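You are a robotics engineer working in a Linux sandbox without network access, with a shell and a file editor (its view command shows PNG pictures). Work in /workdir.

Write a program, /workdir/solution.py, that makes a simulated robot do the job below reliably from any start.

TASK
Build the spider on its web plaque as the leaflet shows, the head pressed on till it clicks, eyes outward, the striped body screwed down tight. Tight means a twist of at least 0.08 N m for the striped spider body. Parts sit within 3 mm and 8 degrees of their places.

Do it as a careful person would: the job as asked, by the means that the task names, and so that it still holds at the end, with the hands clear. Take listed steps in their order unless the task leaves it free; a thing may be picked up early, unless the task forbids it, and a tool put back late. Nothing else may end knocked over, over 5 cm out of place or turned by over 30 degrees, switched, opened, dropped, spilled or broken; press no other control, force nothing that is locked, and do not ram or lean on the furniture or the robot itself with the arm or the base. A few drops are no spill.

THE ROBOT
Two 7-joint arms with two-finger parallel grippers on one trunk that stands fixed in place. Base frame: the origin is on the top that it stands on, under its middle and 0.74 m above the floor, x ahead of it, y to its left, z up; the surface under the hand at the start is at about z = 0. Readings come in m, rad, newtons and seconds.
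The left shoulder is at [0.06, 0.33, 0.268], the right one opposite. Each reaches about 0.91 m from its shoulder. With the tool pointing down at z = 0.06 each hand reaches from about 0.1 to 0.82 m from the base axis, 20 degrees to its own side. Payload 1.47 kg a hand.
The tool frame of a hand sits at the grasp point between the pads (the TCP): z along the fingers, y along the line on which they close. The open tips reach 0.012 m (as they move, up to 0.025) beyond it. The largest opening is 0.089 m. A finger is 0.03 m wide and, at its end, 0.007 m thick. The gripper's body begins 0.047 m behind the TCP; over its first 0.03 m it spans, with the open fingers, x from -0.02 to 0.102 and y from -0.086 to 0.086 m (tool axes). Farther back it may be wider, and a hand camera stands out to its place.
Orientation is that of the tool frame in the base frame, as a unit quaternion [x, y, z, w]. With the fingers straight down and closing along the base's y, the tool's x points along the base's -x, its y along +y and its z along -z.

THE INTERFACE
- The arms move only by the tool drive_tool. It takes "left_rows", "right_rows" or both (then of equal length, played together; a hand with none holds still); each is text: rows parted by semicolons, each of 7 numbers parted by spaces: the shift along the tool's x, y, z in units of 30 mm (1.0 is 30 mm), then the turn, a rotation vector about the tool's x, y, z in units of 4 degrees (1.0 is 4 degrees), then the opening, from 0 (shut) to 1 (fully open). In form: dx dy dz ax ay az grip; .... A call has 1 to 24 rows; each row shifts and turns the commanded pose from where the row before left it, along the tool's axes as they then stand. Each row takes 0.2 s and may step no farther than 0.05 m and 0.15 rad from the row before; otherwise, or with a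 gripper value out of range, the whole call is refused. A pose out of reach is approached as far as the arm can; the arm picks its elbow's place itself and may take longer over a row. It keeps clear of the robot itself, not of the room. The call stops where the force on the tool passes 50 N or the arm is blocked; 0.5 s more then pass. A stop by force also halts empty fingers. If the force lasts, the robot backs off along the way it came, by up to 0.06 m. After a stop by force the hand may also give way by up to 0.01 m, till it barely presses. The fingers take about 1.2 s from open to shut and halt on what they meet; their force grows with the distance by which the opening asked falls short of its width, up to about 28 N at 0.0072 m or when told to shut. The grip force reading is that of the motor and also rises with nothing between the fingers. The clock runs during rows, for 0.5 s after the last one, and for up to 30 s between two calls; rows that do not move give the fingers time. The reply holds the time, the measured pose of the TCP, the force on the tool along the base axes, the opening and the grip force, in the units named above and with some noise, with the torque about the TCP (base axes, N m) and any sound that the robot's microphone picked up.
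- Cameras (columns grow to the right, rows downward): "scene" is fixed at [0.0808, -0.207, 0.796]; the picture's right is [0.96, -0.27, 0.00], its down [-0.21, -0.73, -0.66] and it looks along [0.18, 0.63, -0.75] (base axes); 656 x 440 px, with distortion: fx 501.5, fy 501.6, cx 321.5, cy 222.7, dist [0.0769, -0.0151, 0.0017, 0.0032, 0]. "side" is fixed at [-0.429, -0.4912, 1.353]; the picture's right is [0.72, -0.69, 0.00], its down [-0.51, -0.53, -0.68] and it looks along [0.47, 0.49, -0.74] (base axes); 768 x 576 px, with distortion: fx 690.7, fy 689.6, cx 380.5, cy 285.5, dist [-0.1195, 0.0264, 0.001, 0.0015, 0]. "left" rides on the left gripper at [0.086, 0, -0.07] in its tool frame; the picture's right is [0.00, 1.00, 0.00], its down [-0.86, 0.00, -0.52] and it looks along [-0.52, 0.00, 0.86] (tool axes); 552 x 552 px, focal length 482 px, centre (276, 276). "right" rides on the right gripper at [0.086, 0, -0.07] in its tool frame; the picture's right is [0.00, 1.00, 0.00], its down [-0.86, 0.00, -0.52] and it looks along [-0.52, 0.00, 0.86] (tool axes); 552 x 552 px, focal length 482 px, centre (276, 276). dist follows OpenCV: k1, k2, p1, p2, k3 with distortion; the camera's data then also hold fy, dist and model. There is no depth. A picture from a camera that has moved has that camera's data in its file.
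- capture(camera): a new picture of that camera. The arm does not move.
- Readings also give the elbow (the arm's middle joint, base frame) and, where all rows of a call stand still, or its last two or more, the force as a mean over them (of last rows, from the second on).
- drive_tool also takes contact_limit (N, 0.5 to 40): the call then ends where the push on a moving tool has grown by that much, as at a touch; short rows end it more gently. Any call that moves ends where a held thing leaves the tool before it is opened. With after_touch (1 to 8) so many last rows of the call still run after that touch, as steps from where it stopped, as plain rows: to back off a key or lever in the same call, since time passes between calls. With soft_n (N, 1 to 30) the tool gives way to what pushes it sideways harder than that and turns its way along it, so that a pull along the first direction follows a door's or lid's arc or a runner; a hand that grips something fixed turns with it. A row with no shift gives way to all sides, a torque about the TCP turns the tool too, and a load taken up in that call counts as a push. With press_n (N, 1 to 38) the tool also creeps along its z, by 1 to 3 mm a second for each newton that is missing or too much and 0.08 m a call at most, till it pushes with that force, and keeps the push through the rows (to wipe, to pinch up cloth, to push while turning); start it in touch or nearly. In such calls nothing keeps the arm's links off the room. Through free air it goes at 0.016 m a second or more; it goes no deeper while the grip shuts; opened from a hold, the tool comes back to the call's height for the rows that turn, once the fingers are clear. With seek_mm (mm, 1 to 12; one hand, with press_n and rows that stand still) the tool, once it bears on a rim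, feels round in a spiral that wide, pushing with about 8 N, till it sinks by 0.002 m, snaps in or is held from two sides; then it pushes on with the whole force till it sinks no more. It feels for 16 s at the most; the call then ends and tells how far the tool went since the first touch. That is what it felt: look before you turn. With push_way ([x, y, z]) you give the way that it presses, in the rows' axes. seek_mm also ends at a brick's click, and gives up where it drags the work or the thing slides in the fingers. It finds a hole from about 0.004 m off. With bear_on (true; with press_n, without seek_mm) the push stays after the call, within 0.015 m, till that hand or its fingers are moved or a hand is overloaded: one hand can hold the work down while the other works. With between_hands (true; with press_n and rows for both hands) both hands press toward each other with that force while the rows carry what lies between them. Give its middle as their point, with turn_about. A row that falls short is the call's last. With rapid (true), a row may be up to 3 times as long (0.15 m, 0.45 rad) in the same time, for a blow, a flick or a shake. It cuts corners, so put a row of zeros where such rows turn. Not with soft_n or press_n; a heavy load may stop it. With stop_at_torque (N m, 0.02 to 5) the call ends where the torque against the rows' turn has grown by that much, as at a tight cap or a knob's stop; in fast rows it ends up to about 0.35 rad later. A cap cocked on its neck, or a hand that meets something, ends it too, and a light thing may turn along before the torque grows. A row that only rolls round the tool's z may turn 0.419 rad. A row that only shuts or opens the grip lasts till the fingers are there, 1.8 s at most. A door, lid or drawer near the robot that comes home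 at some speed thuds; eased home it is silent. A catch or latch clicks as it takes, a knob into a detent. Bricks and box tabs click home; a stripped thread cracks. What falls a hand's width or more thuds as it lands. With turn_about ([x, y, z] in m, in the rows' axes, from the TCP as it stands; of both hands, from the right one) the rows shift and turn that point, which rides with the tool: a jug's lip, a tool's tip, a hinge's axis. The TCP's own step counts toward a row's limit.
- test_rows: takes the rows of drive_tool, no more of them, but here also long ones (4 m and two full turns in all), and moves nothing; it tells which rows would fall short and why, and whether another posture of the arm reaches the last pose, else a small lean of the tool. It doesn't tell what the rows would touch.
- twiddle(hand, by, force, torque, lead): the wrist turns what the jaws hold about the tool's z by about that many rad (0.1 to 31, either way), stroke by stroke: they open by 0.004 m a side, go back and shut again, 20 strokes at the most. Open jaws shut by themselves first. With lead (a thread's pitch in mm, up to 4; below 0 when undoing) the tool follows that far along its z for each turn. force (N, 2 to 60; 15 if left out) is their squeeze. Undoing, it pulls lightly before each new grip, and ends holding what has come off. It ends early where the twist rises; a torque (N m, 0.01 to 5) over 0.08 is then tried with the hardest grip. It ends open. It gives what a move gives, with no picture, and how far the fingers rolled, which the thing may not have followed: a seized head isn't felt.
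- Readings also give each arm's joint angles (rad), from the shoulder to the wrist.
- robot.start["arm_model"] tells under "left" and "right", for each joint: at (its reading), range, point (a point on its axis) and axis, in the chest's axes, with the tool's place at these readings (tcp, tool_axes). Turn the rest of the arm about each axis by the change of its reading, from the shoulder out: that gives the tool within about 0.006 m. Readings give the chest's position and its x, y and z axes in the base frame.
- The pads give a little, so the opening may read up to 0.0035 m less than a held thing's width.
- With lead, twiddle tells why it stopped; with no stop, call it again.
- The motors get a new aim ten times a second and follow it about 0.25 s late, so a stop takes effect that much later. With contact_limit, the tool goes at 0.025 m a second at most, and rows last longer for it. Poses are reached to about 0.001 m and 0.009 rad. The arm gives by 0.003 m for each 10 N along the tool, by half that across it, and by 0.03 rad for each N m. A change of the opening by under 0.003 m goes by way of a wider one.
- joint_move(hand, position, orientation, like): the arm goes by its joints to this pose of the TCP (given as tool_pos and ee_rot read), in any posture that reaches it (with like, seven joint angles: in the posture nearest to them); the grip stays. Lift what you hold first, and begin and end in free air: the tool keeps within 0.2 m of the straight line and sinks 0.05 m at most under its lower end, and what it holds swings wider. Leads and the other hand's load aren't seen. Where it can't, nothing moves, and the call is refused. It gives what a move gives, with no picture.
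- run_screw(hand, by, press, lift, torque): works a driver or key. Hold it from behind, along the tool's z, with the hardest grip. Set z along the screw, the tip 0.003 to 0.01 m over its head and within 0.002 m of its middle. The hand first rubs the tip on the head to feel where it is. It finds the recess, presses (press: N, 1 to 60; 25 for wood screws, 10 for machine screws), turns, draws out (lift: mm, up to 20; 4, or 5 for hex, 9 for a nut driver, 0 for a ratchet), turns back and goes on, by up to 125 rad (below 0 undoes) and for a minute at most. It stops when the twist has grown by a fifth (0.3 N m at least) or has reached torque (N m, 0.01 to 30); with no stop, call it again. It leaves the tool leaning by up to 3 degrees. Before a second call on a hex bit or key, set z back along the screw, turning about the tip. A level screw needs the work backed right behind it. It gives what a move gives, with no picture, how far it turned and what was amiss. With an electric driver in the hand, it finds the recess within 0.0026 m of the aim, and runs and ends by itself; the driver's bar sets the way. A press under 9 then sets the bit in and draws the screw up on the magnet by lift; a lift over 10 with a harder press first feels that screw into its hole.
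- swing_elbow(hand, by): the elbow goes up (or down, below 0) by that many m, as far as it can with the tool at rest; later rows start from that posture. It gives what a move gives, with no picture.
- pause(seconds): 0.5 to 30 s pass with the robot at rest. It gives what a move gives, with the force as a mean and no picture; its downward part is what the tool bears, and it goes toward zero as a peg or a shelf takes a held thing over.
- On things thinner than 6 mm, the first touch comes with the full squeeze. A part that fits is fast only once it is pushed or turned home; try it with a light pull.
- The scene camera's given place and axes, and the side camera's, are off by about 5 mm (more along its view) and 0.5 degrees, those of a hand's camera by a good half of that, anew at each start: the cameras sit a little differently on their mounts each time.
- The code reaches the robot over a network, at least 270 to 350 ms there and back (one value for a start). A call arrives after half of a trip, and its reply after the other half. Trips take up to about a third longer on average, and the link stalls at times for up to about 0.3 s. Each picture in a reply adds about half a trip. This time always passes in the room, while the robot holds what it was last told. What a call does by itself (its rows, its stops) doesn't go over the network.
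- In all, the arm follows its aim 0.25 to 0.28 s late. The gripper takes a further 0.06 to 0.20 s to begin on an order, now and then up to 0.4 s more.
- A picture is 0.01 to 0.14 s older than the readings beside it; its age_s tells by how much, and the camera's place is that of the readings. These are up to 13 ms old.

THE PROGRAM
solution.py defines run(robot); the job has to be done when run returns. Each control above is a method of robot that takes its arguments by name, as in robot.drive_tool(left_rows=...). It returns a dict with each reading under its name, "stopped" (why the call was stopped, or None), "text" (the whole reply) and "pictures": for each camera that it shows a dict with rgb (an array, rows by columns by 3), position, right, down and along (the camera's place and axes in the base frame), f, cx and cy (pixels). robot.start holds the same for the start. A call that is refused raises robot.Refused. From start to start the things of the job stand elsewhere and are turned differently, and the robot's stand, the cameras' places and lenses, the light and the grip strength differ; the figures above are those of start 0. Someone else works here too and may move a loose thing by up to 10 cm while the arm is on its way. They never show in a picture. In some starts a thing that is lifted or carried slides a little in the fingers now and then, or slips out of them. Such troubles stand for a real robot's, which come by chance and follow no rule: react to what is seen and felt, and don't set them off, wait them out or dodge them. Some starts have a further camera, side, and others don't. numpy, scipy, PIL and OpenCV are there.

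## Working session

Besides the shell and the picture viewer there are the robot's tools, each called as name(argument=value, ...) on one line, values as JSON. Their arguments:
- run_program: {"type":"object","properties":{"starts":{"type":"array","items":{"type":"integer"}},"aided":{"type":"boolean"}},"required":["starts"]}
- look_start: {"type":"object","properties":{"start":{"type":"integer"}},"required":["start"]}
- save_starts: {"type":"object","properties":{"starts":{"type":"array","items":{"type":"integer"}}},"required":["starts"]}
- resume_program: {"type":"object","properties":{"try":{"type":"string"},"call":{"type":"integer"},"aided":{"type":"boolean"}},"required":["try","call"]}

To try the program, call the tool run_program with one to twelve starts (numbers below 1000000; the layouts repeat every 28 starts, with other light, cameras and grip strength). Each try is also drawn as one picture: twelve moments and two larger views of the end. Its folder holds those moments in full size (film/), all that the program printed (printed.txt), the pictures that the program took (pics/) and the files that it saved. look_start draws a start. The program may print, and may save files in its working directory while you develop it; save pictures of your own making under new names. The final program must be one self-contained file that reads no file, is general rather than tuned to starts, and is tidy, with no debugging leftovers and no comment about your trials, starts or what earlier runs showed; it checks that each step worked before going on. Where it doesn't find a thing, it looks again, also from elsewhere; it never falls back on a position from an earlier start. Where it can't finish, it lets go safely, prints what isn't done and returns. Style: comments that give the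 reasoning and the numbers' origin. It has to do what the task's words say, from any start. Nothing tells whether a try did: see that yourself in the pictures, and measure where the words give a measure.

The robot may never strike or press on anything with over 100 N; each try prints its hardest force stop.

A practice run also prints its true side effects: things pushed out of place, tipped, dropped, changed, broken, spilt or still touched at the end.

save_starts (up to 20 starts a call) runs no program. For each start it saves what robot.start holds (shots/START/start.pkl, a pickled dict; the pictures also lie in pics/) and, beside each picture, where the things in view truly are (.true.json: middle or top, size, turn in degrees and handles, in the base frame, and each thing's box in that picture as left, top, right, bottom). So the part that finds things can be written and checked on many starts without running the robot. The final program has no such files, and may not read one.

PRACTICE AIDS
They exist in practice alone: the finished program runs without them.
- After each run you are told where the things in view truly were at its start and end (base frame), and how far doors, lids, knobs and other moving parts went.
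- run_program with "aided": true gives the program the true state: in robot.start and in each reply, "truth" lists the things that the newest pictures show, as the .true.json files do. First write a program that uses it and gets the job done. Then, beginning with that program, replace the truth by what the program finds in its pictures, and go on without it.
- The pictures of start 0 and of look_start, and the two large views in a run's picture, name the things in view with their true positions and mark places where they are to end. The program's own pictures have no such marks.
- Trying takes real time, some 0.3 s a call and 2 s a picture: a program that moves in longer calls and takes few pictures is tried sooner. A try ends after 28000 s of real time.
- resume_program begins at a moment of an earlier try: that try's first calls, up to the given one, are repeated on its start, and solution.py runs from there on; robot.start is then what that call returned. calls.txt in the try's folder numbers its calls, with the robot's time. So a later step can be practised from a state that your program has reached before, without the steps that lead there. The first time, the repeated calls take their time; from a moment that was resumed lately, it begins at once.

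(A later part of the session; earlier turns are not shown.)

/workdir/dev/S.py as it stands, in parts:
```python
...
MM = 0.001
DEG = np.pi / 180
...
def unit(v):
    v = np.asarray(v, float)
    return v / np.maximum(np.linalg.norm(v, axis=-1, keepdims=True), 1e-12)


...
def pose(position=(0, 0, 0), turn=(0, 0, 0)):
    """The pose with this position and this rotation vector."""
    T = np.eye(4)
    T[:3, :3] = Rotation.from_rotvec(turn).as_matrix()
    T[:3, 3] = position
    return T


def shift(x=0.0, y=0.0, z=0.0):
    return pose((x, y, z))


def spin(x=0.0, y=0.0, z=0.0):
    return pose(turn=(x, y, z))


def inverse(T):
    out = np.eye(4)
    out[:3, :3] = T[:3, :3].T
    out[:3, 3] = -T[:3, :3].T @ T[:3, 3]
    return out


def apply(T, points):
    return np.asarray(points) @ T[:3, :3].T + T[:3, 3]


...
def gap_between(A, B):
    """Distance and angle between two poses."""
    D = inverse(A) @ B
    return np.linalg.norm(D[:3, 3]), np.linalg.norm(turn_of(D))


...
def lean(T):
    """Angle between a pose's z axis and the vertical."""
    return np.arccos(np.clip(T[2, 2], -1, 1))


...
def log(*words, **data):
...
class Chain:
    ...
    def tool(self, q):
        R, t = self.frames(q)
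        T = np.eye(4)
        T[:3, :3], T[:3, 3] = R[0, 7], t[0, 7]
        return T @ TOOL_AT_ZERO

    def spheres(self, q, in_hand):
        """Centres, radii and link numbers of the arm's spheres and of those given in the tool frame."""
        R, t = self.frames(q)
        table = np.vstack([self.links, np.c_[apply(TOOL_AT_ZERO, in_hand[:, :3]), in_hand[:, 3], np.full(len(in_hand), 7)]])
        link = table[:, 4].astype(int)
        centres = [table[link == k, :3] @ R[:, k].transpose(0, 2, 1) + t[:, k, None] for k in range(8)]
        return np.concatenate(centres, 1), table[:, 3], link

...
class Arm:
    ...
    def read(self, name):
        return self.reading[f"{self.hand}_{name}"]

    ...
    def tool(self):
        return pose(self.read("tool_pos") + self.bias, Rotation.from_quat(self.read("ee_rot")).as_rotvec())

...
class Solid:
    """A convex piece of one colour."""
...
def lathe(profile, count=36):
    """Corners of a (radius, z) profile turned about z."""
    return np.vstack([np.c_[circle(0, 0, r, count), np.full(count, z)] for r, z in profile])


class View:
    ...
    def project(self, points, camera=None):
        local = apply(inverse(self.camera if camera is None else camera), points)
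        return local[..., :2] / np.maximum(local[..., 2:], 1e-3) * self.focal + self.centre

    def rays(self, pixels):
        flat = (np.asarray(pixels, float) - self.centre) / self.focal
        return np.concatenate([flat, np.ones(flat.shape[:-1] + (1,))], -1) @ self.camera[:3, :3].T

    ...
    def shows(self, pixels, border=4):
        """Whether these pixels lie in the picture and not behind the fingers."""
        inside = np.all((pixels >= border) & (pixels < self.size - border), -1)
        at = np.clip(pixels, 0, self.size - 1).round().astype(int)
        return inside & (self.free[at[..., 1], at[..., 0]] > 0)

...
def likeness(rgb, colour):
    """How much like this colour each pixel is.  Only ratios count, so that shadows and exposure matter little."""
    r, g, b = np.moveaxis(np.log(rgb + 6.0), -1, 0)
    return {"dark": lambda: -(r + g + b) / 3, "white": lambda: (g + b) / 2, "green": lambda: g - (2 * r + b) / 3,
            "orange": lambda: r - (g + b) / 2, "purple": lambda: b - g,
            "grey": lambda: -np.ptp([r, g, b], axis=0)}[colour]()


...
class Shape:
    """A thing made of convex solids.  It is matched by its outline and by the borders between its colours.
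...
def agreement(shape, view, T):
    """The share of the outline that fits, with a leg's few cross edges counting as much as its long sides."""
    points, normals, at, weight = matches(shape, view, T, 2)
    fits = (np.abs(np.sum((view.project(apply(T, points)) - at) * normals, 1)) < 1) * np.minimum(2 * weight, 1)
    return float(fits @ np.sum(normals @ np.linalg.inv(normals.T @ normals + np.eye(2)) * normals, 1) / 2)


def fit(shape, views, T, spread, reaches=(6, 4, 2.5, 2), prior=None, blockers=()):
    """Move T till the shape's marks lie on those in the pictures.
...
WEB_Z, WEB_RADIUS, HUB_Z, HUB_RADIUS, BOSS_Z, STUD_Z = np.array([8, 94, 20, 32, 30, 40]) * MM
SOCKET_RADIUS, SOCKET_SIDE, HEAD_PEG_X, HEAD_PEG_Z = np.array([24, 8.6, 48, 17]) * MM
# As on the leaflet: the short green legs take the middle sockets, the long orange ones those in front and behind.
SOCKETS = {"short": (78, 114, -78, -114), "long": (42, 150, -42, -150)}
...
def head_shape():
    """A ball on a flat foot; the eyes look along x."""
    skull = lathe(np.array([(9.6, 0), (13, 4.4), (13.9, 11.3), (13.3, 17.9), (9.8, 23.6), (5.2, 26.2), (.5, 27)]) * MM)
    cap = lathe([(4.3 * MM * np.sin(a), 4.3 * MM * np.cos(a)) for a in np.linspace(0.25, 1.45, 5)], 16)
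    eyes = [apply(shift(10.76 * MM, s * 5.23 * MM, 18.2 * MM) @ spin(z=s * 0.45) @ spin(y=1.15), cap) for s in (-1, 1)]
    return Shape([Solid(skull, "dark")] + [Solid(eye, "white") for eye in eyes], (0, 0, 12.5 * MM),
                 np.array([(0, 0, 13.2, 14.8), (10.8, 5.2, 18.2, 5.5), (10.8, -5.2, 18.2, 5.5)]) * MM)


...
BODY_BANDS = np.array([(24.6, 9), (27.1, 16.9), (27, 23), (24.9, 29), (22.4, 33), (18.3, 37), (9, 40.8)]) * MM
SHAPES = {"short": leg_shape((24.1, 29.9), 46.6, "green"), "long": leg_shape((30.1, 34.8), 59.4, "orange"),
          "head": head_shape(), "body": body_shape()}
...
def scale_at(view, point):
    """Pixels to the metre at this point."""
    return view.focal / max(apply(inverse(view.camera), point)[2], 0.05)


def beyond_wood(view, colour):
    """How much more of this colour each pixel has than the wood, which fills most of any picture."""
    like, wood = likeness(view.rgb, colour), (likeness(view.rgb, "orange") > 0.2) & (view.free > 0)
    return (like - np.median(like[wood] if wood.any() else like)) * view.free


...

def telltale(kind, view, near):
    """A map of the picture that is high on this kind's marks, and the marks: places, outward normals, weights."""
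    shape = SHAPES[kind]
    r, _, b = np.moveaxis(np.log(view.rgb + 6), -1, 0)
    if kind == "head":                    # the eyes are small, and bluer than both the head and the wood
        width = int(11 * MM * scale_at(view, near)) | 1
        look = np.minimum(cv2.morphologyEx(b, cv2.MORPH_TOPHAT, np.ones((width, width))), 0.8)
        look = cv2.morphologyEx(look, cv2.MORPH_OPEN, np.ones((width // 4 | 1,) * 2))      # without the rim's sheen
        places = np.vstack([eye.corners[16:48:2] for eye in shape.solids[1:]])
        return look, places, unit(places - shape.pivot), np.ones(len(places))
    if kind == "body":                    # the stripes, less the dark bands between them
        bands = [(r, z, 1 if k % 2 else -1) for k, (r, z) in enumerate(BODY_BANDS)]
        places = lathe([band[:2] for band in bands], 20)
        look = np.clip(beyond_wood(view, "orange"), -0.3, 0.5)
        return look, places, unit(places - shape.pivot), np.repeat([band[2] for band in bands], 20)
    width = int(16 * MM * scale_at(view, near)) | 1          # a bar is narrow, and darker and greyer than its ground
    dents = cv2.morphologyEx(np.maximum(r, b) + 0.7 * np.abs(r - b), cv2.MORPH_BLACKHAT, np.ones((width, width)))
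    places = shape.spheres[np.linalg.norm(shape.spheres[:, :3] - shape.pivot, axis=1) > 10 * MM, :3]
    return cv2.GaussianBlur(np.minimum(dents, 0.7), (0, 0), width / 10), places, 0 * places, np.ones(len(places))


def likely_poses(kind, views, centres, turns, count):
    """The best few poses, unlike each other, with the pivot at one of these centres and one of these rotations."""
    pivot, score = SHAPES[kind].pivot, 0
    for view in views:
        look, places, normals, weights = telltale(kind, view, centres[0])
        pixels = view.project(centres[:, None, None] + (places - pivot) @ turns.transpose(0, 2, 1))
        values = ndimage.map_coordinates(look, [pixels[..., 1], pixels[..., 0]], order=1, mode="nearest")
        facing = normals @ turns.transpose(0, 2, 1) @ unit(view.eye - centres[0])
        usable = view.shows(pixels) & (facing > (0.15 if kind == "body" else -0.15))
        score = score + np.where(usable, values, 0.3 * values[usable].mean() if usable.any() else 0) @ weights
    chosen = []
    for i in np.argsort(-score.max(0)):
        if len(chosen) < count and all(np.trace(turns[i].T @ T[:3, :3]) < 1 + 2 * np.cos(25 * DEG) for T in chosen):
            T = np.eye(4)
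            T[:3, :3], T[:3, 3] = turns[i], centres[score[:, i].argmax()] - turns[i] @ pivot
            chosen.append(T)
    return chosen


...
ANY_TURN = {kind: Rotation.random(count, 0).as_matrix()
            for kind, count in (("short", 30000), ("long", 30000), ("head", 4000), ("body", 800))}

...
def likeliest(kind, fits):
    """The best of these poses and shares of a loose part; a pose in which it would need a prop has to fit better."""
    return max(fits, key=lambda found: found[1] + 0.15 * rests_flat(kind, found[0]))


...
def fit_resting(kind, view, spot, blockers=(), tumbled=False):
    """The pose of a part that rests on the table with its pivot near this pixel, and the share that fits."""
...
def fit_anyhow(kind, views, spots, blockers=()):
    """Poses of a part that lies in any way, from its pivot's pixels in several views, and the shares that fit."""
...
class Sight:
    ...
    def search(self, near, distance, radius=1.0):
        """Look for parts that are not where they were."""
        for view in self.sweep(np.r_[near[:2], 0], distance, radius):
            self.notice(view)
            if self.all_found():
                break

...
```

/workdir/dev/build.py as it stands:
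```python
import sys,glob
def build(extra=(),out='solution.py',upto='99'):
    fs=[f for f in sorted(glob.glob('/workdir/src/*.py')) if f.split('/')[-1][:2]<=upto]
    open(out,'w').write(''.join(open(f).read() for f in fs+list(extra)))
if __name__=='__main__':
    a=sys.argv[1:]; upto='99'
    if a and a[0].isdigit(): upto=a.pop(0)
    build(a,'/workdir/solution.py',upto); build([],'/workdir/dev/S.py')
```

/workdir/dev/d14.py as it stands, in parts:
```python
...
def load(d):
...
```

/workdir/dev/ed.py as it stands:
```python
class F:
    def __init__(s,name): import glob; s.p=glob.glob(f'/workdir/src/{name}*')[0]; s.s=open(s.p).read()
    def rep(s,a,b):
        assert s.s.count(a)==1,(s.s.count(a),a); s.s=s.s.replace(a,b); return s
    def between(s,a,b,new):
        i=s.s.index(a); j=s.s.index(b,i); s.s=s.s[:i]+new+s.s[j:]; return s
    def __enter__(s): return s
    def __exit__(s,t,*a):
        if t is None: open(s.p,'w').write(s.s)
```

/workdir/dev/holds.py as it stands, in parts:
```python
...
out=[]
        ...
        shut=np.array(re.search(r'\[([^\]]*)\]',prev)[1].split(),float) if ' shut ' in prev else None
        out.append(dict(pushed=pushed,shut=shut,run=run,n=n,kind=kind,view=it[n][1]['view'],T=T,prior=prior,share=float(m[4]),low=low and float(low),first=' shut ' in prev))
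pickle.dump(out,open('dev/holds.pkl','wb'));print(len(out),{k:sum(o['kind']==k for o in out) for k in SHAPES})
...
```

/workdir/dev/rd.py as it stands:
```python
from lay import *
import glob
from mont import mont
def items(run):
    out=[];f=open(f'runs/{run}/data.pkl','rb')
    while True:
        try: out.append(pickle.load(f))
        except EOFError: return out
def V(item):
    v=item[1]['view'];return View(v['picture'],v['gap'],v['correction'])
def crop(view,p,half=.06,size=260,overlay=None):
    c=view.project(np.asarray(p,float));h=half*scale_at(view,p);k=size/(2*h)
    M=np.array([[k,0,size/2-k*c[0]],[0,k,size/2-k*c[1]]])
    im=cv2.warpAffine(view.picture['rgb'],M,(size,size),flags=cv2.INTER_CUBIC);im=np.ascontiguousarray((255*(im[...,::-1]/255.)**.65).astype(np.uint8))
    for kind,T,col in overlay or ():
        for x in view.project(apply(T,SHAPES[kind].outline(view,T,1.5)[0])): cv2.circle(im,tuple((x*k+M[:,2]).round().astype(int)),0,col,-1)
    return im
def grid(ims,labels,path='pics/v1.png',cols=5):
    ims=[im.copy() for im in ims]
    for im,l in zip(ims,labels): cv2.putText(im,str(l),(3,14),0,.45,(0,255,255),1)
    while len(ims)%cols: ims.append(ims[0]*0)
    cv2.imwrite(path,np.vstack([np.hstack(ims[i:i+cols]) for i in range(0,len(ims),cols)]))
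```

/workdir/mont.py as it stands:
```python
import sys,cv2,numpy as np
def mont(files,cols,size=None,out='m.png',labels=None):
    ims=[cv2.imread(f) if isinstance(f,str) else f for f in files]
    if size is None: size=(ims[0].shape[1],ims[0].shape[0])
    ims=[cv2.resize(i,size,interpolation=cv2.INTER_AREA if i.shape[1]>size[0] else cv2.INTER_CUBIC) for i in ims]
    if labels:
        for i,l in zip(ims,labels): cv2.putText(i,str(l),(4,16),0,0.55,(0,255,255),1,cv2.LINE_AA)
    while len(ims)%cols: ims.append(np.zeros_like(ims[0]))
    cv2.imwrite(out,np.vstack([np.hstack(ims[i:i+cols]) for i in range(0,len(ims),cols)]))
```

```bash
cd /workdir/dev; cat > e2.py <<'E'
s=open('holds.py').read()
s=s.replace("        out.append(dict(","""        went=next((np.array(re.search(r'first touch: \\[([^\\]]*)\\]',x)[1].split(','),float) for x in nxt if 'first touch' in x),None)
        out.append(dict(went=went,""")
open('holds.py','w').write(s)
E
python3 e2.py; python3 holds.py >/dev/null; cat > t11.py <<'E'
from rd import *
import os,time
os.chdir('/workdir')
H=[o for o in pickle.load(open('dev/holds.pkl','rb')) if o['kind'] in SOCKETS and o['first']]
res=dict((i,R) for k in (0,1) for i,a,R in pickle.load(open(f'dev/res{k}.pkl','rb')))
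E={}
for i,o in enumerate(H):
    if o['pushed'] is None or i not in res: continue
    v=V((0,o));sh=SHAPES[o['kind']]
    s=o['shut'];P=v.tool@inverse(pose(s[:3]/1000,s[3:]*DEG))@inverse(v.tool)@o['prior']
    c={'old':o['T'],'prior+shut':P,'new':res[i]}
    for name,sp in (('t1',[.001,.001,.001,.02,.02,.02]),('t2p',[.002,.001,.002,.02,.01,.02]),('t2p3',[.002,.001,.002,.02,.03,.02])):
        c[name]=fit(sh,[v],P,sp,(9,6,4,2.5,2))[0]
    w=np.zeros(3) if o['went'] is None else -(o['went']*[1,1,0])@o['T'][:3,:3]*1000
    if o['went'] is not None: print(i,o['run'],o['low'],o['pushed'],'true',w[:2].round(1),{k:round(apply(inverse(o['T']),T[:3,3])[0]*1000,1).item() for k,T in c.items() if k!='old'})
    for k,T in c.items():
        E.setdefault((k,o['went'] is not None),[]).append(apply(inverse(o['T']),T[:3,3])[0]*1000-w[0])
for k,e in sorted(E.items()):
    e=np.array(e);print(k,len(e),np.percentile(e,[2,10,25,50,75,90,98]).round(1),'mad',(1.48*np.median(abs(e-np.median(e)))).round(2))
E
python3 t11.py
```

```text
2 023_start12 10.651 -0.549 true [-0.7  0.1] {'prior+shut': 0.7, 'new': -0.2, 't1': 0.9, 't2p': 0.9, 't2p3': 0.7}
3 023_start12 11.871 0.471 true [-1.2  0.8] {'prior+shut': 0.0, 'new': -0.0, 't1': 0.4, 't2p': 0.4, 't2p3': 0.3}
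7 023_start12 10.843 0.143 true [-1.7 -1.1] {'prior+shut': -0.3, 'new': 0.5, 't1': 0.1, 't2p': 0.1, 't2p3': 0.0}
11 023_start15 11.051 -0.849 true [-2.3 -0.2] {'prior+shut': -0.4, 'new': 0.6, 't1': -0.8, 't2p': -0.9, 't2p3': -0.9}
12 023_start15 15.088 2.188 true [ 4.1 -5.8] {'prior+shut': 3.7, 'new': 4.7, 't1': 3.6, 't2p': 3.6, 't2p3': 4.7}
13 023_start15 10.51 -0.29 true [-1.1  0.6] {'prior+shut': -0.8, 'new': 0.2, 't1': 0.1, 't2p': 0.1, 't2p3': 0.1}
15 023_start15 9.257 -0.043 true [-2.1  0.1] {'prior+shut': -2.1, 'new': -1.8, 't1': -0.2, 't2p': -0.1, 't2p3': -0.1}
19 023_start3 6.753 0.253 true [-0.1 -0.2] {'prior+shut': 0.1, 'new': -0.3, 't1': -0.8, 't2p': -1.3, 't2p3': -0.7}
22 023_start3 13.916 1.516 true [0.4 0.1] {'prior+shut': 2.8, 'new': 2.7, 't1': 2.7, 't2p': 2.7, 't2p3': 2.7}
29 023_start5 7.834 0.034 true [-0.5 -0.4] {'prior+shut': 1.6, 'new': -0.1, 't1': 1.1, 't2p': 1.2, 't2p3': 0.9}
34 024_start1 11.283 -0.617 true [-1.3  0.8] {'prior+shut': 0.1, 'new': -0.2, 't1': 0.3, 't2p': 0.3, 't2p3': 0.2}
36 024_start1 9.258 -1.642 true [-0.2 -0.7] {'prior+shut': -0.7, 'new': -0.1, 't1': -0.1, 't2p': -0.1, 't2p3': -0.1}
37 024_start1 9.011 -0.589 true [-0.  -0.4] {'prior+shut': -0.7, 'new': -0.1, 't1': -0.2, 't2p': -0.1, 't2p3': -0.1}
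52 024_start17 11.778 0.078 true [-1.4  1.2] {'prior+shut': -0.0, 'new': 0.1, 't1': 0.3, 't2p': 0.3, 't2p3': 0.2}
55 024_start17 14.266 2.266 true [2.8 1.2] {'prior+shut': 4.6, 'new': 4.4, 't1': 4.4, 't2p': 4.4, 't2p3': 4.4}
56 024_start17 11.242 -0.258 true [-1.3 -0.2] {'prior+shut': -1.3, 'new': -1.2, 't1': 0.2, 't2p': 0.5, 't2p3': 0.5}
57 024_start17 9.076 2.476 true [-1.4 -1.3] {'prior+shut': -1.8, 'new': -1.1, 't1': -0.5, 't2p': -0.4, 't2p3': -0.3}
58 024_start17 10.641 -0.359 true [-0.6 -0.8] {'prior+shut': -1.3, 'new': -0.0, 't1': -1.3, 't2p': -1.2, 't2p3': -1.3}
59 024_start17 13.69 0.39 true [ 0.6 -1.4] {'prior+shut': 2.4, 'new': 2.7, 't1': 2.7, 't2p': 2.7, 't2p3': 2.7}
61 024_start5 9.316 0.516 true [ 0.7 -0.4] {'prior+shut': -1.3, 'new': -0.4, 't1': -0.7, 't2p': -0.7, 't2p3': -0.6}
63 024_start5 7.701 0.301 true [-0.6 -0.6] {'prior+shut': 1.6, 'new': 0.4, 't1': 1.2, 't2p': 1.3, 't2p3': 1.0}
69 024_start8 10.351 -0.849 true [-1.   0.2] {'prior+shut': -1.8, 'new': -0.9, 't1': -1.1, 't2p': -1.0, 't2p3': -1.0}
70 024_start8 9.865 -0.335 true [ 0.2 -0.2] {'prior+shut': -1.6, 'new': -0.9, 't1': -1.0, 't2p': -0.9, 't2p3': -0.9}
71 024_start8 9.753 -1.247 true [-0.5 -0.3] {'prior+shut': -1.7, 'new': -1.1, 't1': -1.2, 't2p': -1.1, 't2p3': -1.1}
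74 024_start8 15.855 3.355 true [3.3 1.9] {'prior+shut': 4.1, 'new': 5.9, 't1': 5.8, 't2p': 5.8, 't2p3': 5.8}
75 024_start8 10.757 -0.843 true [-0.9 -0.2] {'prior+shut': -0.9, 'new': -1.1, 't1': -1.1, 't2p': -1.1, 't2p3': -1.1}
84 026_start31 11.401 -0.699 true [1.  1.5] {'prior+shut': 0.8, 'new': -0.0, 't1': 0.1, 't2p': 0.0, 't2p3': 0.0}
85 026_start31 10.921 -1.379 true [-2.4  0.3] {'prior+shut': -1.2, 'new': 1.1, 't1': 0.3, 't2p': 0.4, 't2p3': 0.4}
87 026_start31 9.174 0.274 true [0.5 0.9] {'prior+shut': -1.0, 'new': -0.3, 't1': -0.4, 't2p': -0.5, 't2p3': -0.2}
89 026_start31 9.214 -0.286 true [-0.  -0.4] {'prior+shut': -0.5, 'new': -3.6, 't1': -0.2, 't2p': -0.2, 't2p3': -0.2}
90 026_start31 9.573 -0.727 true [-1.3  0.4] {'prior+shut': -0.4, 'new': 0.0, 't1': -0.0, 't2p': 0.0, 't2p3': -0.0}
92 026_start32 10.429 -1.171 true [-1.1  0.6] {'prior+shut': -1.5, 'new': 0.0, 't1': -0.1, 't2p': -0.0, 't2p3': -0.0}
94 026_start32 11.204 -0.596 true [-1.3 -0.8] {'prior+shut': -1.5, 'new': -0.1, 't1': -0.2, 't2p': -0.1, 't2p3': -0.1}
98 026_start32 10.905 -0.095 true [-0.5  0.1] {'prior+shut': -1.1, 'new': -1.2, 't1': -1.1, 't2p': -1.1, 't2p3': -1.2}
101 026_start34 9.472 0.672 true [-0.5 -0.3] {'prior+shut': -9.4, 'new': -8.4, 't1': -8.5, 't2p': -8.4, 't2p3': -8.4}
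103 026_start34 11.393 -0.507 true [-1.8  0.3] {'prior+shut': 0.2, 'new': 0.4, 't1': 0.4, 't2p': 0.4, 't2p3': 0.3}
107 026_start34 11.14 -0.66 true [-1.7 -0.4] {'prior+shut': -0.2, 'new': -0.0, 't1': -0.1, 't2p': -0.1, 't2p3': -0.1}
109 026_start37 7.606 -2.994 true [-0.3  0.5] {'prior+shut': 0.5, 'new': -1.2, 't1': -1.3, 't2p': -1.4, 't2p3': -1.2}
111 026_start37 10.063 -0.637 true [-0.8 -0.4] {'prior+shut': -1.2, 'new': -0.1, 't1': -0.3, 't2p': -0.2, 't2p3': -0.2}
115 026_start38 9.011 -0.089 true [-0.4  0.6] {'prior+shut': -1.9, 'new': -1.0, 't1': -1.1, 't2p': -1.0, 't2p3': -1.0}
116 026_start38 9.783 0.583 true [-0.9  2.4] {'prior+shut': -1.6, 'new': -0.8, 't1': -0.9, 't2p': -0.8, 't2p3': -0.8}
128 026_start40 11.203 -0.397 true [-2.1 -0.3] {'prior+shut': -1.2, 'new': -1.3, 't1': 0.1, 't2p': 0.2, 't2p3': 0.2}
129 026_start40 11.151 -0.349 true [-1.6 -0.5] {'prior+shut': -1.2, 'new': 0.0, 't1': -0.0, 't2p': -0.0, 't2p3': -0.0}
130 026_start41 8.544 -1.856 true [-0.3  0. ] {'prior+shut': -2.2, 'new': -1.2, 't1': -1.3, 't2p': -1.2, 't2p3': -1.2}
131 026_start41 11.337 -0.763 true [-2.8  2.4] {'prior+shut': -1.8, 'new': -0.5, 't1': -1.0, 't2p': -0.9, 't2p3': -0.5}
132 026_start41 9.056 0.356 true [-0.5 -0.3] {'prior+shut': -2.2, 'new': -1.1, 't1': -1.2, 't2p': -1.0, 't2p3': -1.0}
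133 026_start41 9.661 -2.139 true [ 0.  -0.6] {'prior+shut': 0.6, 'new': 0.3, 't1': 0.3, 't2p': -0.8, 't2p3': -1.2}
134 026_start41 10.415 -0.585 true [-2.6 -0.5] {'prior+shut': -2.0, 'new': -0.1, 't1': -0.5, 't2p': -0.3, 't2p3': -0.3}
135 026_start41 14.4 2.0 true [2.4 0.3] {'prior+shut': 3.1, 'new': 4.8, 't1': 4.6, 't2p': 4.7, 't2p3': 4.8}
136 026_start41 14.274 2.474 true [ 0.9 -1.4] {'prior+shut': 4.0, 'new': 3.7, 't1': 3.7, 't2p': 3.7, 't2p3': 3.7}
139 026_start43 10.1 0.4 true [-1.3 -0.2] {'prior+shut': -2.4, 'new': -1.1, 't1': -1.4, 't2p': -1.4, 't2p3': -1.4}
143 026_start54 9.94 -0.76 true [-1.  -0.5] {'prior+shut': -0.3, 'new': -0.1, 't1': -0.3, 't2p': -0.3, 't2p3': -0.3}
145 026_start54 10.713 0.213 true [-1.   0.9] {'prior+shut': -0.7, 'new': -1.1, 't1': -1.0, 't2p': -1.0, 't2p3': -1.0}
147 026_start54 10.747 -0.053 true [-0.7 -0.5] {'prior+shut': -0.8, 'new': -0.1, 't1': -0.3, 't2p': -0.2, 't2p3': -0.3}
('new', False) 77 [-2.7 -0.9 -0.3 -0.   0.   0.9  1.6] mad 0.26
('new', True) 54 [-3.4 -0.9 -0.1  0.6  1.5  2.4  2.9] mad 1.23
('old', False) 77 [-0. -0. -0.  0.  0.  0.  0.] mad 0.0
('old', True) 54 [-3.2 -0.9  0.1  0.7  1.3  2.   2.6] mad 0.97
('prior+shut', False) 77 [-2.2 -1.6 -1.1 -0.4  0.8  1.4  2.1] mad 1.25
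('prior+shut', True) 54 [-2.  -1.5 -0.6  0.3  1.3  1.9  2.4] mad 1.33
('t1', False) 77 [-1.1 -0.9 -0.3 -0.1  0.3  0.9  1.3] mad 0.52
('t1', True) 54 [-1.4 -0.9 -0.4  1.   1.7  2.2  2.6] mad 1.56
('t2p', False) 77 [-1.1 -0.8 -0.2 -0.   0.3  1.1  1.5] mad 0.42
('t2p', True) 54 [-1.4 -1.  -0.5  1.1  1.7  2.3  2.7] mad 1.64
('t2p3', False) 77 [-1.1 -0.8 -0.1 -0.   0.3  0.7  1.3] mad 0.3
('t2p3', True) 54 [-1.3 -0.9 -0.4  1.1  1.6  2.3  2.7] mad 1.63
```

```bash
cd /workdir/dev; cat > e2.py <<'E'
s=open('holds.py').read()
s=s.replace("        out.append(dict(","""        F=[np.array(re.search(r'\\[([^\\]]*)\\]',x)[1].split(),float) for x in nxt if 'lowered' in x or 'pushed' in x]
        tr=[np.array(re.search(r'track \\[([^\\]]*)\\]',x)[1].split(),float) for x in nxt if ' track ' in x]
        ck=next((np.array(re.search(r'check \\d \\[([^\\]]*)\\]',x)[1].split(),float) for x in nxt if ' check ' in x),None)
        out.append(dict(F=F,tr=tr,ck=ck,""")
open('holds.py','w').write(s)
E
python3 e2.py; python3 holds.py >/dev/null; cat > t12.py <<'E'
from rd import *
import os,time
os.chdir('/workdir')
H=[o for o in pickle.load(open('dev/holds.pkl','rb')) if o['kind'] in SOCKETS and o['first'] and o['pushed'] is not None]
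rows=[]
for i,o in enumerate(H):
    v=V((0,o));sh=SHAPES[o['kind']];R=o['T'][:3,:3]
    s=o['shut'];P=v.tool@inverse(pose(s[:3]/1000,s[3:]*DEG))@inverse(v.tool)@o['prior']
    T=fit(sh,[v],P,[.002,.001,.002,.02,.03,.02],(9,6,4,2.5,2))[0]
    flip=(v.tool[:3,0]@R[:,0])>0
    d=apply(inverse(o['T']),T[:3,3])*1000
    w=np.full(3,np.nan) if o['went'] is None else -(o['went']*[1,1,0])@R*1000
    rows.append([flip,o['kind']=='long',d[0],o['low'],w[0],w[1],(o['F'][0]@R)[0],(o['F'][0]@R)[1],(o['F'][-1]@R)[0],o['ck'][0],o['ck'][4],agreement(sh,v,T)])
A=np.array(rows,float);print('flip long d low wx wy Fx Fy Fpush ckx ckpitch agree')
for f in (0,1):
  for name,m in (('direct',A[:,3]<5),('stuck',(A[:,3]>5)&(abs(A[:,2])<2))):
    m=m&(A[:,0]==f);print(f,name,m.sum(),np.nanmedian(A[m],0).round(2))
for lo,hi in ((-9,-.7),(-.7,-.2),(-.2,.2),(.2,.7),(.7,2),(2,9)):
    m=(A[:,2]>=lo)&(A[:,2]<hi);print(lo,hi,m.sum(),'stuck share',np.mean(A[m,3]>5).round(2))
print(np.sort(A[:,-1])[:15])
E
python3 t12.py 2>/dev/null
```

```text
flip long d low wx wy Fx Fy Fpush ckx ckpitch agree
0 direct 72 [ 0.    1.   -0.01  0.32   nan   nan -0.18 -0.13 -0.16  0.26 -0.85  0.92]
0 stuck 45 [ 0.    0.   -0.17 10.35 -0.96 -0.21  0.63 -0.02  0.62  0.7  -0.96  0.92]
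1 direct 4 [ 1.    0.    0.09 -0.07   nan   nan  0.02 -0.14  0.06 -0.09  0.79  0.92]
1 stuck 1 [ 1.    0.    0.03 11.4   0.98  1.47  0.62 -0.44 -3.49  0.28  2.9   0.96]
-9 -0.7 28 stuck share 0.61
-0.7 -0.2 11 stuck share 0.55
-0.2 0.2 54 stuck share 0.28
0.2 0.7 20 stuck share 0.3
0.7 2 10 stuck share 0.3
2 9 8 stuck share 0.88
[0.383 0.78  0.817 0.822 0.824 0.826 0.827 0.831 0.831 0.84  0.844 0.845 0.849 0.851 0.852]
```

```bash
cd /workdir/dev; cat > t13.py <<'E'
from rd import *
import os,time
os.chdir('/workdir')
H=[o for o in pickle.load(open('dev/holds.pkl','rb')) if o['kind']=='head' and o['share']>.72]
A=[];b=[];sz=[];ims=[];lab=[]
for o in H:
    v=V((0,o));T=o['T'];red=np.log(v.rgb[...,0]+6)-np.log(v.rgb[...,1]+6)
    for s in (-1,1):
        g=apply(shift(10.76*MM,s*5.23*MM,18.2*MM)@spin(z=s*.45)@spin(y=1.15),[0,0,.0042]);p=v.project(apply(T,g));k=scale_at(v,apply(T,g))
        yy,xx=np.mgrid[:552,:552];m=(np.hypot(xx-p[0],yy-p[1])<3.5*MM*k)&(red>.55)
        if m.sum()<.6*np.pi*(1.4*MM*k)**2: continue
        c=np.array([xx[m].mean(),yy[m].mean()]);ray=unit(v.rays(c))@T[:3,:3]*[1,s,1];e=apply(inverse(T),v.eye)*[1,s,1]
        M=np.eye(3)-np.outer(ray,ray);A.append(M);b.append(M@e);sz.append((np.sqrt(m.sum()/np.pi)/k*1000,np.median(red[m])))
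x=np.linalg.lstsq(np.vstack(A),np.concatenate(b),rcond=None)[0];print(len(A),x*1000,np.percentile(sz,[10,50,90],axis=0),np.median([np.linalg.norm(M@x-c) for M,c in zip(A,b)])*1000)
print(apply(inverse(shift(10.76*MM,5.23*MM,18.2*MM)@spin(z=.45)@spin(y=1.15)),x)*1000)
E
python3 t13.py
```

```text
81 [14.723  5.289 19.24 ] [[1.495 1.011]
 [1.638 1.138]
 [1.708 1.245]] 0.1491874281048228
[ 0.519 -1.67   3.706]
```

```bash
cd /workdir/dev; cp S.py S_old.py; cat > e2.py <<'E'
from ed import F
with F('30') as f:
    f.rep('''"purple": lambda: b - g,
''','''"purple": lambda: b - g, "red": lambda: r - g,
''')
with F('35') as f:
    f.rep('''np.array([24, 8.6, 48, 17])''','''np.array([24.3, 8.6, 48, 17])''')
    f.rep('''    return Shape([Solid(skull, "dark")] + [Solid(eye, "white") for eye in eyes], (0, 0, 12.5 * MM),
                 np.array([(0, 0, 13.2, 14.8), (10.8, 5.2, 18.2, 5.5), (10.8, -5.2, 18.2, 5.5)]) * MM)''',
'''    ball = lathe([(1.7 * np.sin(a), 1.7 * np.cos(a)) for a in np.linspace(0.3, np.pi - 0.3, 6)], 10)
    pupils = [Solid((ball + (14.7, s * 5.3, 19.2)) * MM, "red") for s in (-1, 1)]
    return Shape([Solid(skull, "dark")] + [Solid(eye, "white") for eye in eyes] + pupils, (0, 0, 12.5 * MM),
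                 np.array([(0, 0, 13.2, 14.8), (10.8, 5.2, 18.2, 5.5), (10.8, -5.2, 18.2, 5.5)]) * MM)''')
with F('40') as f:
    f.between('''def telltale(''','''    chosen = []''','''def telltales(kind, view, near):
    """Maps of the picture that are high on this kind's marks, each with its marks' places and weights."""
    shape, scale = SHAPES[kind], scale_at(view, near)
    r, g, b = np.moveaxis(np.log(view.rgb + 6), -1, 0)
    if kind == "head":                    # the eyes are small, and bluer than both the head and the wood
        width = int(11 * MM * scale) | 1
        white = np.minimum(cv2.morphologyEx(b, cv2.MORPH_TOPHAT, np.ones((width, width))), 0.8)
        white = cv2.morphologyEx(white, cv2.MORPH_OPEN, np.ones((width // 4 | 1,) * 2))    # without the rim's sheen
        red = cv2.dilate(np.clip(2 * (r - g - 0.45), 0, 0.8), np.ones((width // 5 | 1,) * 2))
        eyes = np.vstack([eye.corners[32:48:2] for eye in shape.solids[1:3]])
        pupils = np.array([pupil.corners.mean(0) for pupil in shape.solids[3:]])
        return [(np.maximum(white, red) - 0.25, eyes, np.ones(len(eyes))), (red - 0.2, pupils, np.full(2, 4))]
    if kind == "body":                    # the stripes, less the dark bands between them
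        signs = np.repeat([1 if k % 2 else -1 for k in range(len(BODY_BANDS))], 20)
        return [(np.clip(beyond_wood(view, "orange"), -0.3, 0.5), lathe(BODY_BANDS, 20), signs)]
    width = int(16 * MM * scale) | 1      # a bar is narrow, and darker and greyer than its ground
    dents = cv2.morphologyEx(np.maximum(r, b) + 0.7 * np.abs(r - b), cv2.MORPH_BLACKHAT, np.ones((width, width)))
    places = shape.spheres[np.linalg.norm(shape.spheres[:, :3] - shape.pivot, axis=1) > 10 * MM, :3]
    return [(cv2.GaussianBlur(np.minimum(dents, 0.7), (0, 0), width / 10), places, np.ones(len(places)))]


def likely_poses(kind, views, centres, turns, count):
    """The best few poses, unlike each other, with the pivot at one of these centres and one of these rotations."""
    pivot, score = SHAPES[kind].pivot, 0
    horizon = {"body": 0.15, "head": -0.3}.get(kind, -1)      # the eyes stand out, so they show a little past the rim
    for view in views:
        for look, places, weights in telltales(kind, view, centres[0]):
            arms = (places - pivot) @ turns.transpose(0, 2, 1)
            pixels = view.project(centres[:, None, None] + arms)
            values = ndimage.map_coordinates(look, [pixels[..., 1], pixels[..., 0]], order=1, mode="nearest")
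            usable = view.shows(pixels) & (unit(arms) @ unit(view.eye - centres[0]) >= horizon)
            score = score + np.where(usable, values, 0.3 * values[usable].mean() if usable.any() else 0) @ weights
''')
    f.rep('''("head", 4000)''','''("head", 8000)''')
E
python3 e2.py; cd ..; python3 dev/build.py; cd dev; head -20 lay.py; cat > t14.py <<'E'
from rd import *
import os,time,re,S_old as O
os.chdir('/workdir')
ims=[];lab=[];G=[]
for run in ('025_start0','025_start13','025_start2','025_start4','025_start7','025_start9','026_start39'):
    it=items(run);L=open(f'runs/{run}/log.txt').read().splitlines();last=[];cnt=0
    for l in L:
        m=re.search(r'\[(\d+)\] (\w+)',l)
        if m and m[2]=='notice': last.append(int(m[1]))
        elif m and m[2] in('fetch','hold'): last=[]
        if 'anyhow' in l and len(last)>1:
            x=np.array(re.search(r'\[([^\]]*)\]',l)[1].split(),float);T=pose(x[:3]/1000,x[3:]*DEG);c=apply(T,[0,0,.0125])
            if any(k=='head' and s>.4 and np.linalg.norm(apply(U,[0,0,.0125])-c)<.008 for k,U,s in it[last[-1]][1]['loose']) and cnt<6:
                G.append((run,last[-2:],c,[V(it[n]) for n in last[-2:]]));cnt+=1
for i,(run,ns,c,vs) in enumerate(G):
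    if i%2!=int(sys.argv[1]): continue
    spots=[v.project(c+[.001,-.001,0]) for v in vs];t=time.time()
    T,s=likeliest('head',fit_anyhow('head',vs,spots));t=time.time()-t
    To,so=O.likeliest('head',O.fit_anyhow('head',vs,spots))
    T1,s1=fit_resting('head',vs[-1],spots[-1],(),True)
    print(i,run,ns,f'new {s:.2f} lean {lean(T)/DEG:.0f} old {so:.2f} diff {gap_between(T,To)[1]/DEG:.0f} single {s1:.2f} diff {gap_between(T,T1)[1]/DEG:.0f} {t:.1f}s',flush=True)
    if s<.7:
        for v in vs: ims.append(crop(v,c,.025,160,[('head',T,(0,255,0))]));lab.append(i)
if ims: grid(ims,lab,f'pics/v{int(sys.argv[1])+1}.png',8)
E
(OMP_NUM_THREADS=1 python3 t14.py 0 > o0.txt & OMP_NUM_THREADS=1 python3 t14.py 1 > o1.txt; wait); cat o0.txt o1.txt | sort -n
```

```text
import sys;sys.path[:0]=['.','dev']
from S import *;from truths import truth;import pickle
np.set_printoptions(precision=3,suppress=True,linewidth=170)
NAMES={'short spider leg':'short','long spider leg':'long','spider head':'head','striped spider body':'body','web plaque':'plaque'}
def true_pose(t):
    k=NAMES[t['name']];x,y,_=t['centre'];T=upright(x,y,t['foot_top_z'][0],t['yaw']*DEG)
    return T@{'short':shift(-.0225),'long':shift(-.029)}.get(k,spin(z=-np.pi/2))
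def start(s): return pickle.load(open(f'shots/{s%28 if s>27 and not __import__("os").path.exists(f"shots/{s}") else s}/start.pkl','rb'))
def parts(s): return [(NAMES[t['name']],true_pose(t),t) for t in truth(s) if t['name'] in NAMES]
def leaflet(s): return max([t for t in truth(s) if 'leaflet' in t['name']] or [dict(centre=[.6,.3,0],yaw=-90,name='?')],key=lambda t:t['centre'][1])
if __name__=='__main__':
  for s in range(28):
    P=parts(s);pl=[p for p in P if p[0]=='plaque'][0];o=[p for p in P if p[0]!='plaque'];c=np.array([p[2]['centre'][:2] for p in o]);d=np.linalg.norm(c[:,None]-c,axis=2)+9*np.eye(len(c))
    lf=leaflet(s);col=np.linalg.norm(c-[.06,.33],axis=1)
    print(s,len(o),'plq',pl[2]['centre'][:2],round(heading(pl[1])/DEG),'r',np.linalg.norm(np.array(pl[2]['centre'][:2])-[.06,.33]).round(2),'leaf',lf['centre'][:2],lf['yaw'],lf['name'][:-7],'sep',d.min().round(3),'toplq',np.linalg.norm(c-pl[2]['centre'][:2],axis=1).min().round(3),'col',[(o[i][0][0],float(col[i].round(2))) for i in np.argsort(col) if col[i]<.2],'xy',c.min(0),c.max(0),[(p[0],p[2]['foot_top_z'][0],p[2]['tilt']) for p in o if p[2]['foot_top_z'][0]>0 or p[2]['tilt']])
0 025_start0 [13, 14] new 0.87 lean 1 old 0.87 diff 0 single 0.82 diff 1 2.5s
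1 025_start13 [20, 21] new 0.43 lean 118 old 0.50 diff 37 single 0.52 diff 47 2.4s
2 025_start13 [21, 22] new 0.42 lean 116 old 0.57 diff 163 single 0.43 diff 153 2.4s
3 025_start13 [22, 23] new 0.35 lean 105 old 0.48 diff 137 single 0.71 diff 79 2.4s
4 025_start13 [26, 27] new 0.67 lean 95 old 0.34 diff 135 single 0.63 diff 88 2.3s
5 025_start13 [27, 28] new 0.73 lean 48 old 0.76 diff 2 single 0.91 diff 4 2.1s
6 025_start13 [31, 32] new 0.79 lean 1 old 0.76 diff 1 single 0.81 diff 4 2.3s
7 025_start2 [19, 20] new 0.71 lean 122 old 0.69 diff 0 single 0.84 diff 15 2.1s
8 025_start2 [23, 24] new 0.85 lean 94 old 0.81 diff 0 single 0.67 diff 11 2.3s
9 025_start2 [26, 27] new 0.75 lean 93 old 0.72 diff 1 single 0.91 diff 1 2.3s
10 025_start2 [29, 30] new 0.68 lean 95 old 0.68 diff 2 single 0.91 diff 1 2.2s
11 025_start2 [36, 37] new 0.71 lean 166 old 0.40 diff 146 single 0.80 diff 1 2.1s
12 025_start2 [40, 41] new 0.79 lean 123 old 0.75 diff 1 single 0.82 diff 7 2.4s
13 025_start4 [12, 13] new 0.80 lean 94 old 0.79 diff 1 single 0.83 diff 2 2.9s
14 025_start4 [13, 14] new 0.71 lean 93 old 0.68 diff 0 single 0.65 diff 170 2.3s
15 025_start4 [20, 21] new 0.82 lean 154 old 0.82 diff 1 single 0.64 diff 168 2.5s
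16 025_start4 [24, 25] new 0.75 lean 122 old 0.71 diff 4 single 0.77 diff 5 2.5s
17 025_start4 [28, 29] new 0.79 lean 94 old 0.81 diff 1 single 0.69 diff 110 2.2s
18 025_start4 [35, 36] new 0.77 lean 152 old 0.75 diff 0 single 0.47 diff 169 2.5s
19 025_start7 [11, 12] new 0.53 lean 106 old 0.40 diff 168 single 0.41 diff 109 2.5s
20 025_start7 [12, 13] new 0.59 lean 129 old 0.49 diff 158 single 0.46 diff 175 2.5s
21 025_start7 [14, 15] new 0.46 lean 63 old 0.52 diff 166 single 0.44 diff 105 2.7s
22 025_start7 [15, 16] new 0.56 lean 126 old 0.44 diff 157 single 0.82 diff 168 2.3s
23 025_start7 [17, 18] new 0.48 lean 58 old 0.51 diff 146 single 0.41 diff 65 2.6s
24 025_start7 [18, 19] new 0.61 lean 129 old 0.45 diff 156 single 0.81 diff 168 2.7s
25 025_start9 [12, 13] new 0.82 lean 154 old 0.80 diff 1 single 0.71 diff 169 2.4s
26 025_start9 [16, 17] new 0.88 lean 94 old 0.85 diff 0 single 0.87 diff 2 2.6s
27 025_start9 [21, 22] new 0.83 lean 154 old 0.44 diff 160 single 0.69 diff 177 2.5s
28 025_start9 [25, 26] new 0.79 lean 93 old 0.73 diff 0 single 0.94 diff 1 2.9s
29 025_start9 [29, 30] new 0.91 lean 2 old 0.90 diff 0 single 0.88 diff 1 2.3s
30 026_start39 [12, 13] new 0.76 lean 96 old 0.48 diff 102 single 0.49 diff 96 2.3s
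31 026_start39 [20, 21] new 0.76 lean 94 old 0.50 diff 51 single 0.80 diff 4 2.2s
32 026_start39 [27, 28] new 0.73 lean 124 old 0.37 diff 146 single 0.88 diff 3 2.4s
33 026_start39 [34, 35] new 0.81 lean 152 old 0.84 diff 5 single 0.81 diff 7 2.4s
34 026_start39 [38, 39] new 0.84 lean 94 old 0.55 diff 177 single 0.93 diff 1 2.4s
35 026_start39 [42, 43] new 0.75 lean 1 old 0.72 diff 0 single 0.84 diff 5 2.5s
```

```bash
cd /workdir; python3 -c "
import cv2,numpy as np
a,b=cv2.imread('pics/v1.png'),cv2.imread('pics/v2.png');cv2.imwrite('pics/v1.png',np.vstack([a,b]))"
```

```text
(no output)
```

View /workdir/pics/v1.png

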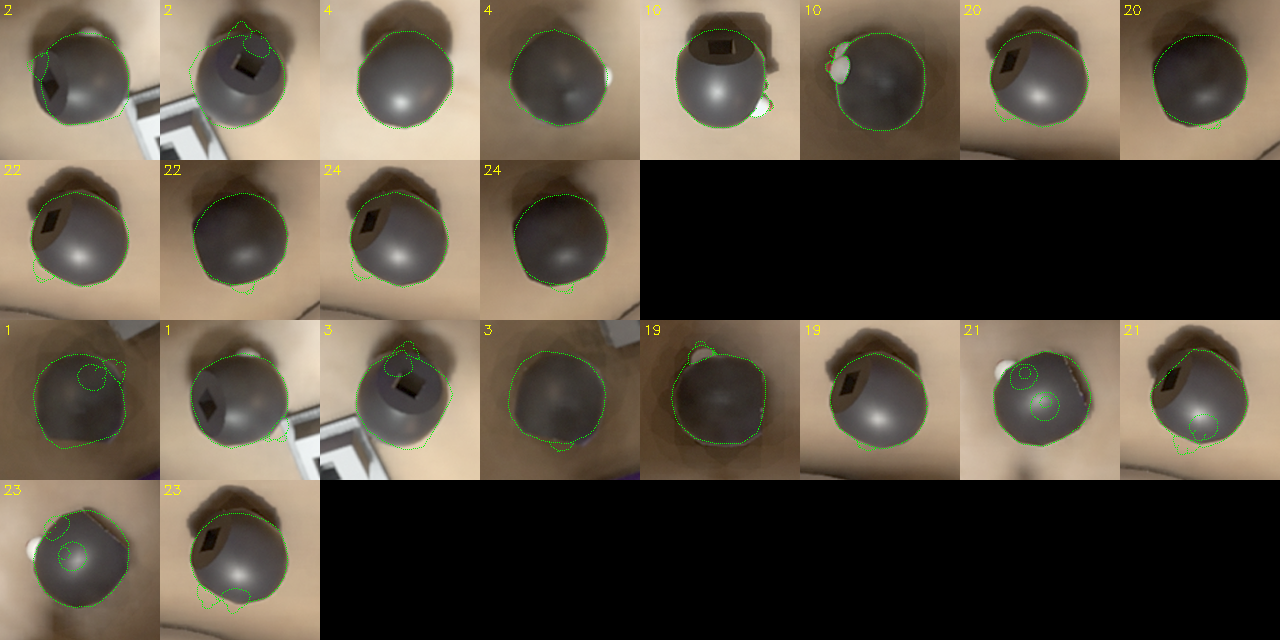

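```bash
cd /workdir && wc -l src/*.py && ls runs | tail -15 && cat dev/build.py && cat dev/ed.py
```

```text
    91 src/00_head.py
    22 src/01_log.py
   213 src/10_kin.py
   316 src/20_arm.py
   222 src/30_fit.py
   133 src/35_parts.py
   285 src/40_find.py
   301 src/50_sight.py
    97 src/60_grasp.py
   550 src/70_build.py
  2230 total
025_start4
025_start7
025_start9
026_start30
026_start31
026_start32
026_start34
026_start35
026_start37
026_start38
026_start39
026_start40
026_start41
026_start43
026_start54
import sys,glob
def build(extra=(),out='solution.py',upto='99'):
    fs=[f for f in sorted(glob.glob('/workdir/src/*.py')) if f.split('/')[-1][:2]<=upto]
    open(out,'w').write(''.join(open(f).read() for f in fs+list(extra)))
if __name__=='__main__':
    a=sys.argv[1:]; upto='99'
    if a and a[0].isdigit(): upto=a.pop(0)
    build(a,'/workdir/solution.py',upto); build([],'/workdir/dev/S.py')
class F:
    def __init__(s,name): import glob; s.p=glob.glob(f'/workdir/src/{name}*')[0]; s.s=open(s.p).read()
    def rep(s,a,b):
        assert s.s.count(a)==1,(s.s.count(a),a); s.s=s.s.replace(a,b); return s
    def between(s,a,b,new):
        i=s.s.index(a); j=s.s.index(b,i); s.s=s.s[:i]+new+s.s[j:]; return s
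    def __enter__(s): return s
    def __exit__(s,t,*a):
        if t is None: open(s.p,'w').write(s.s)
```

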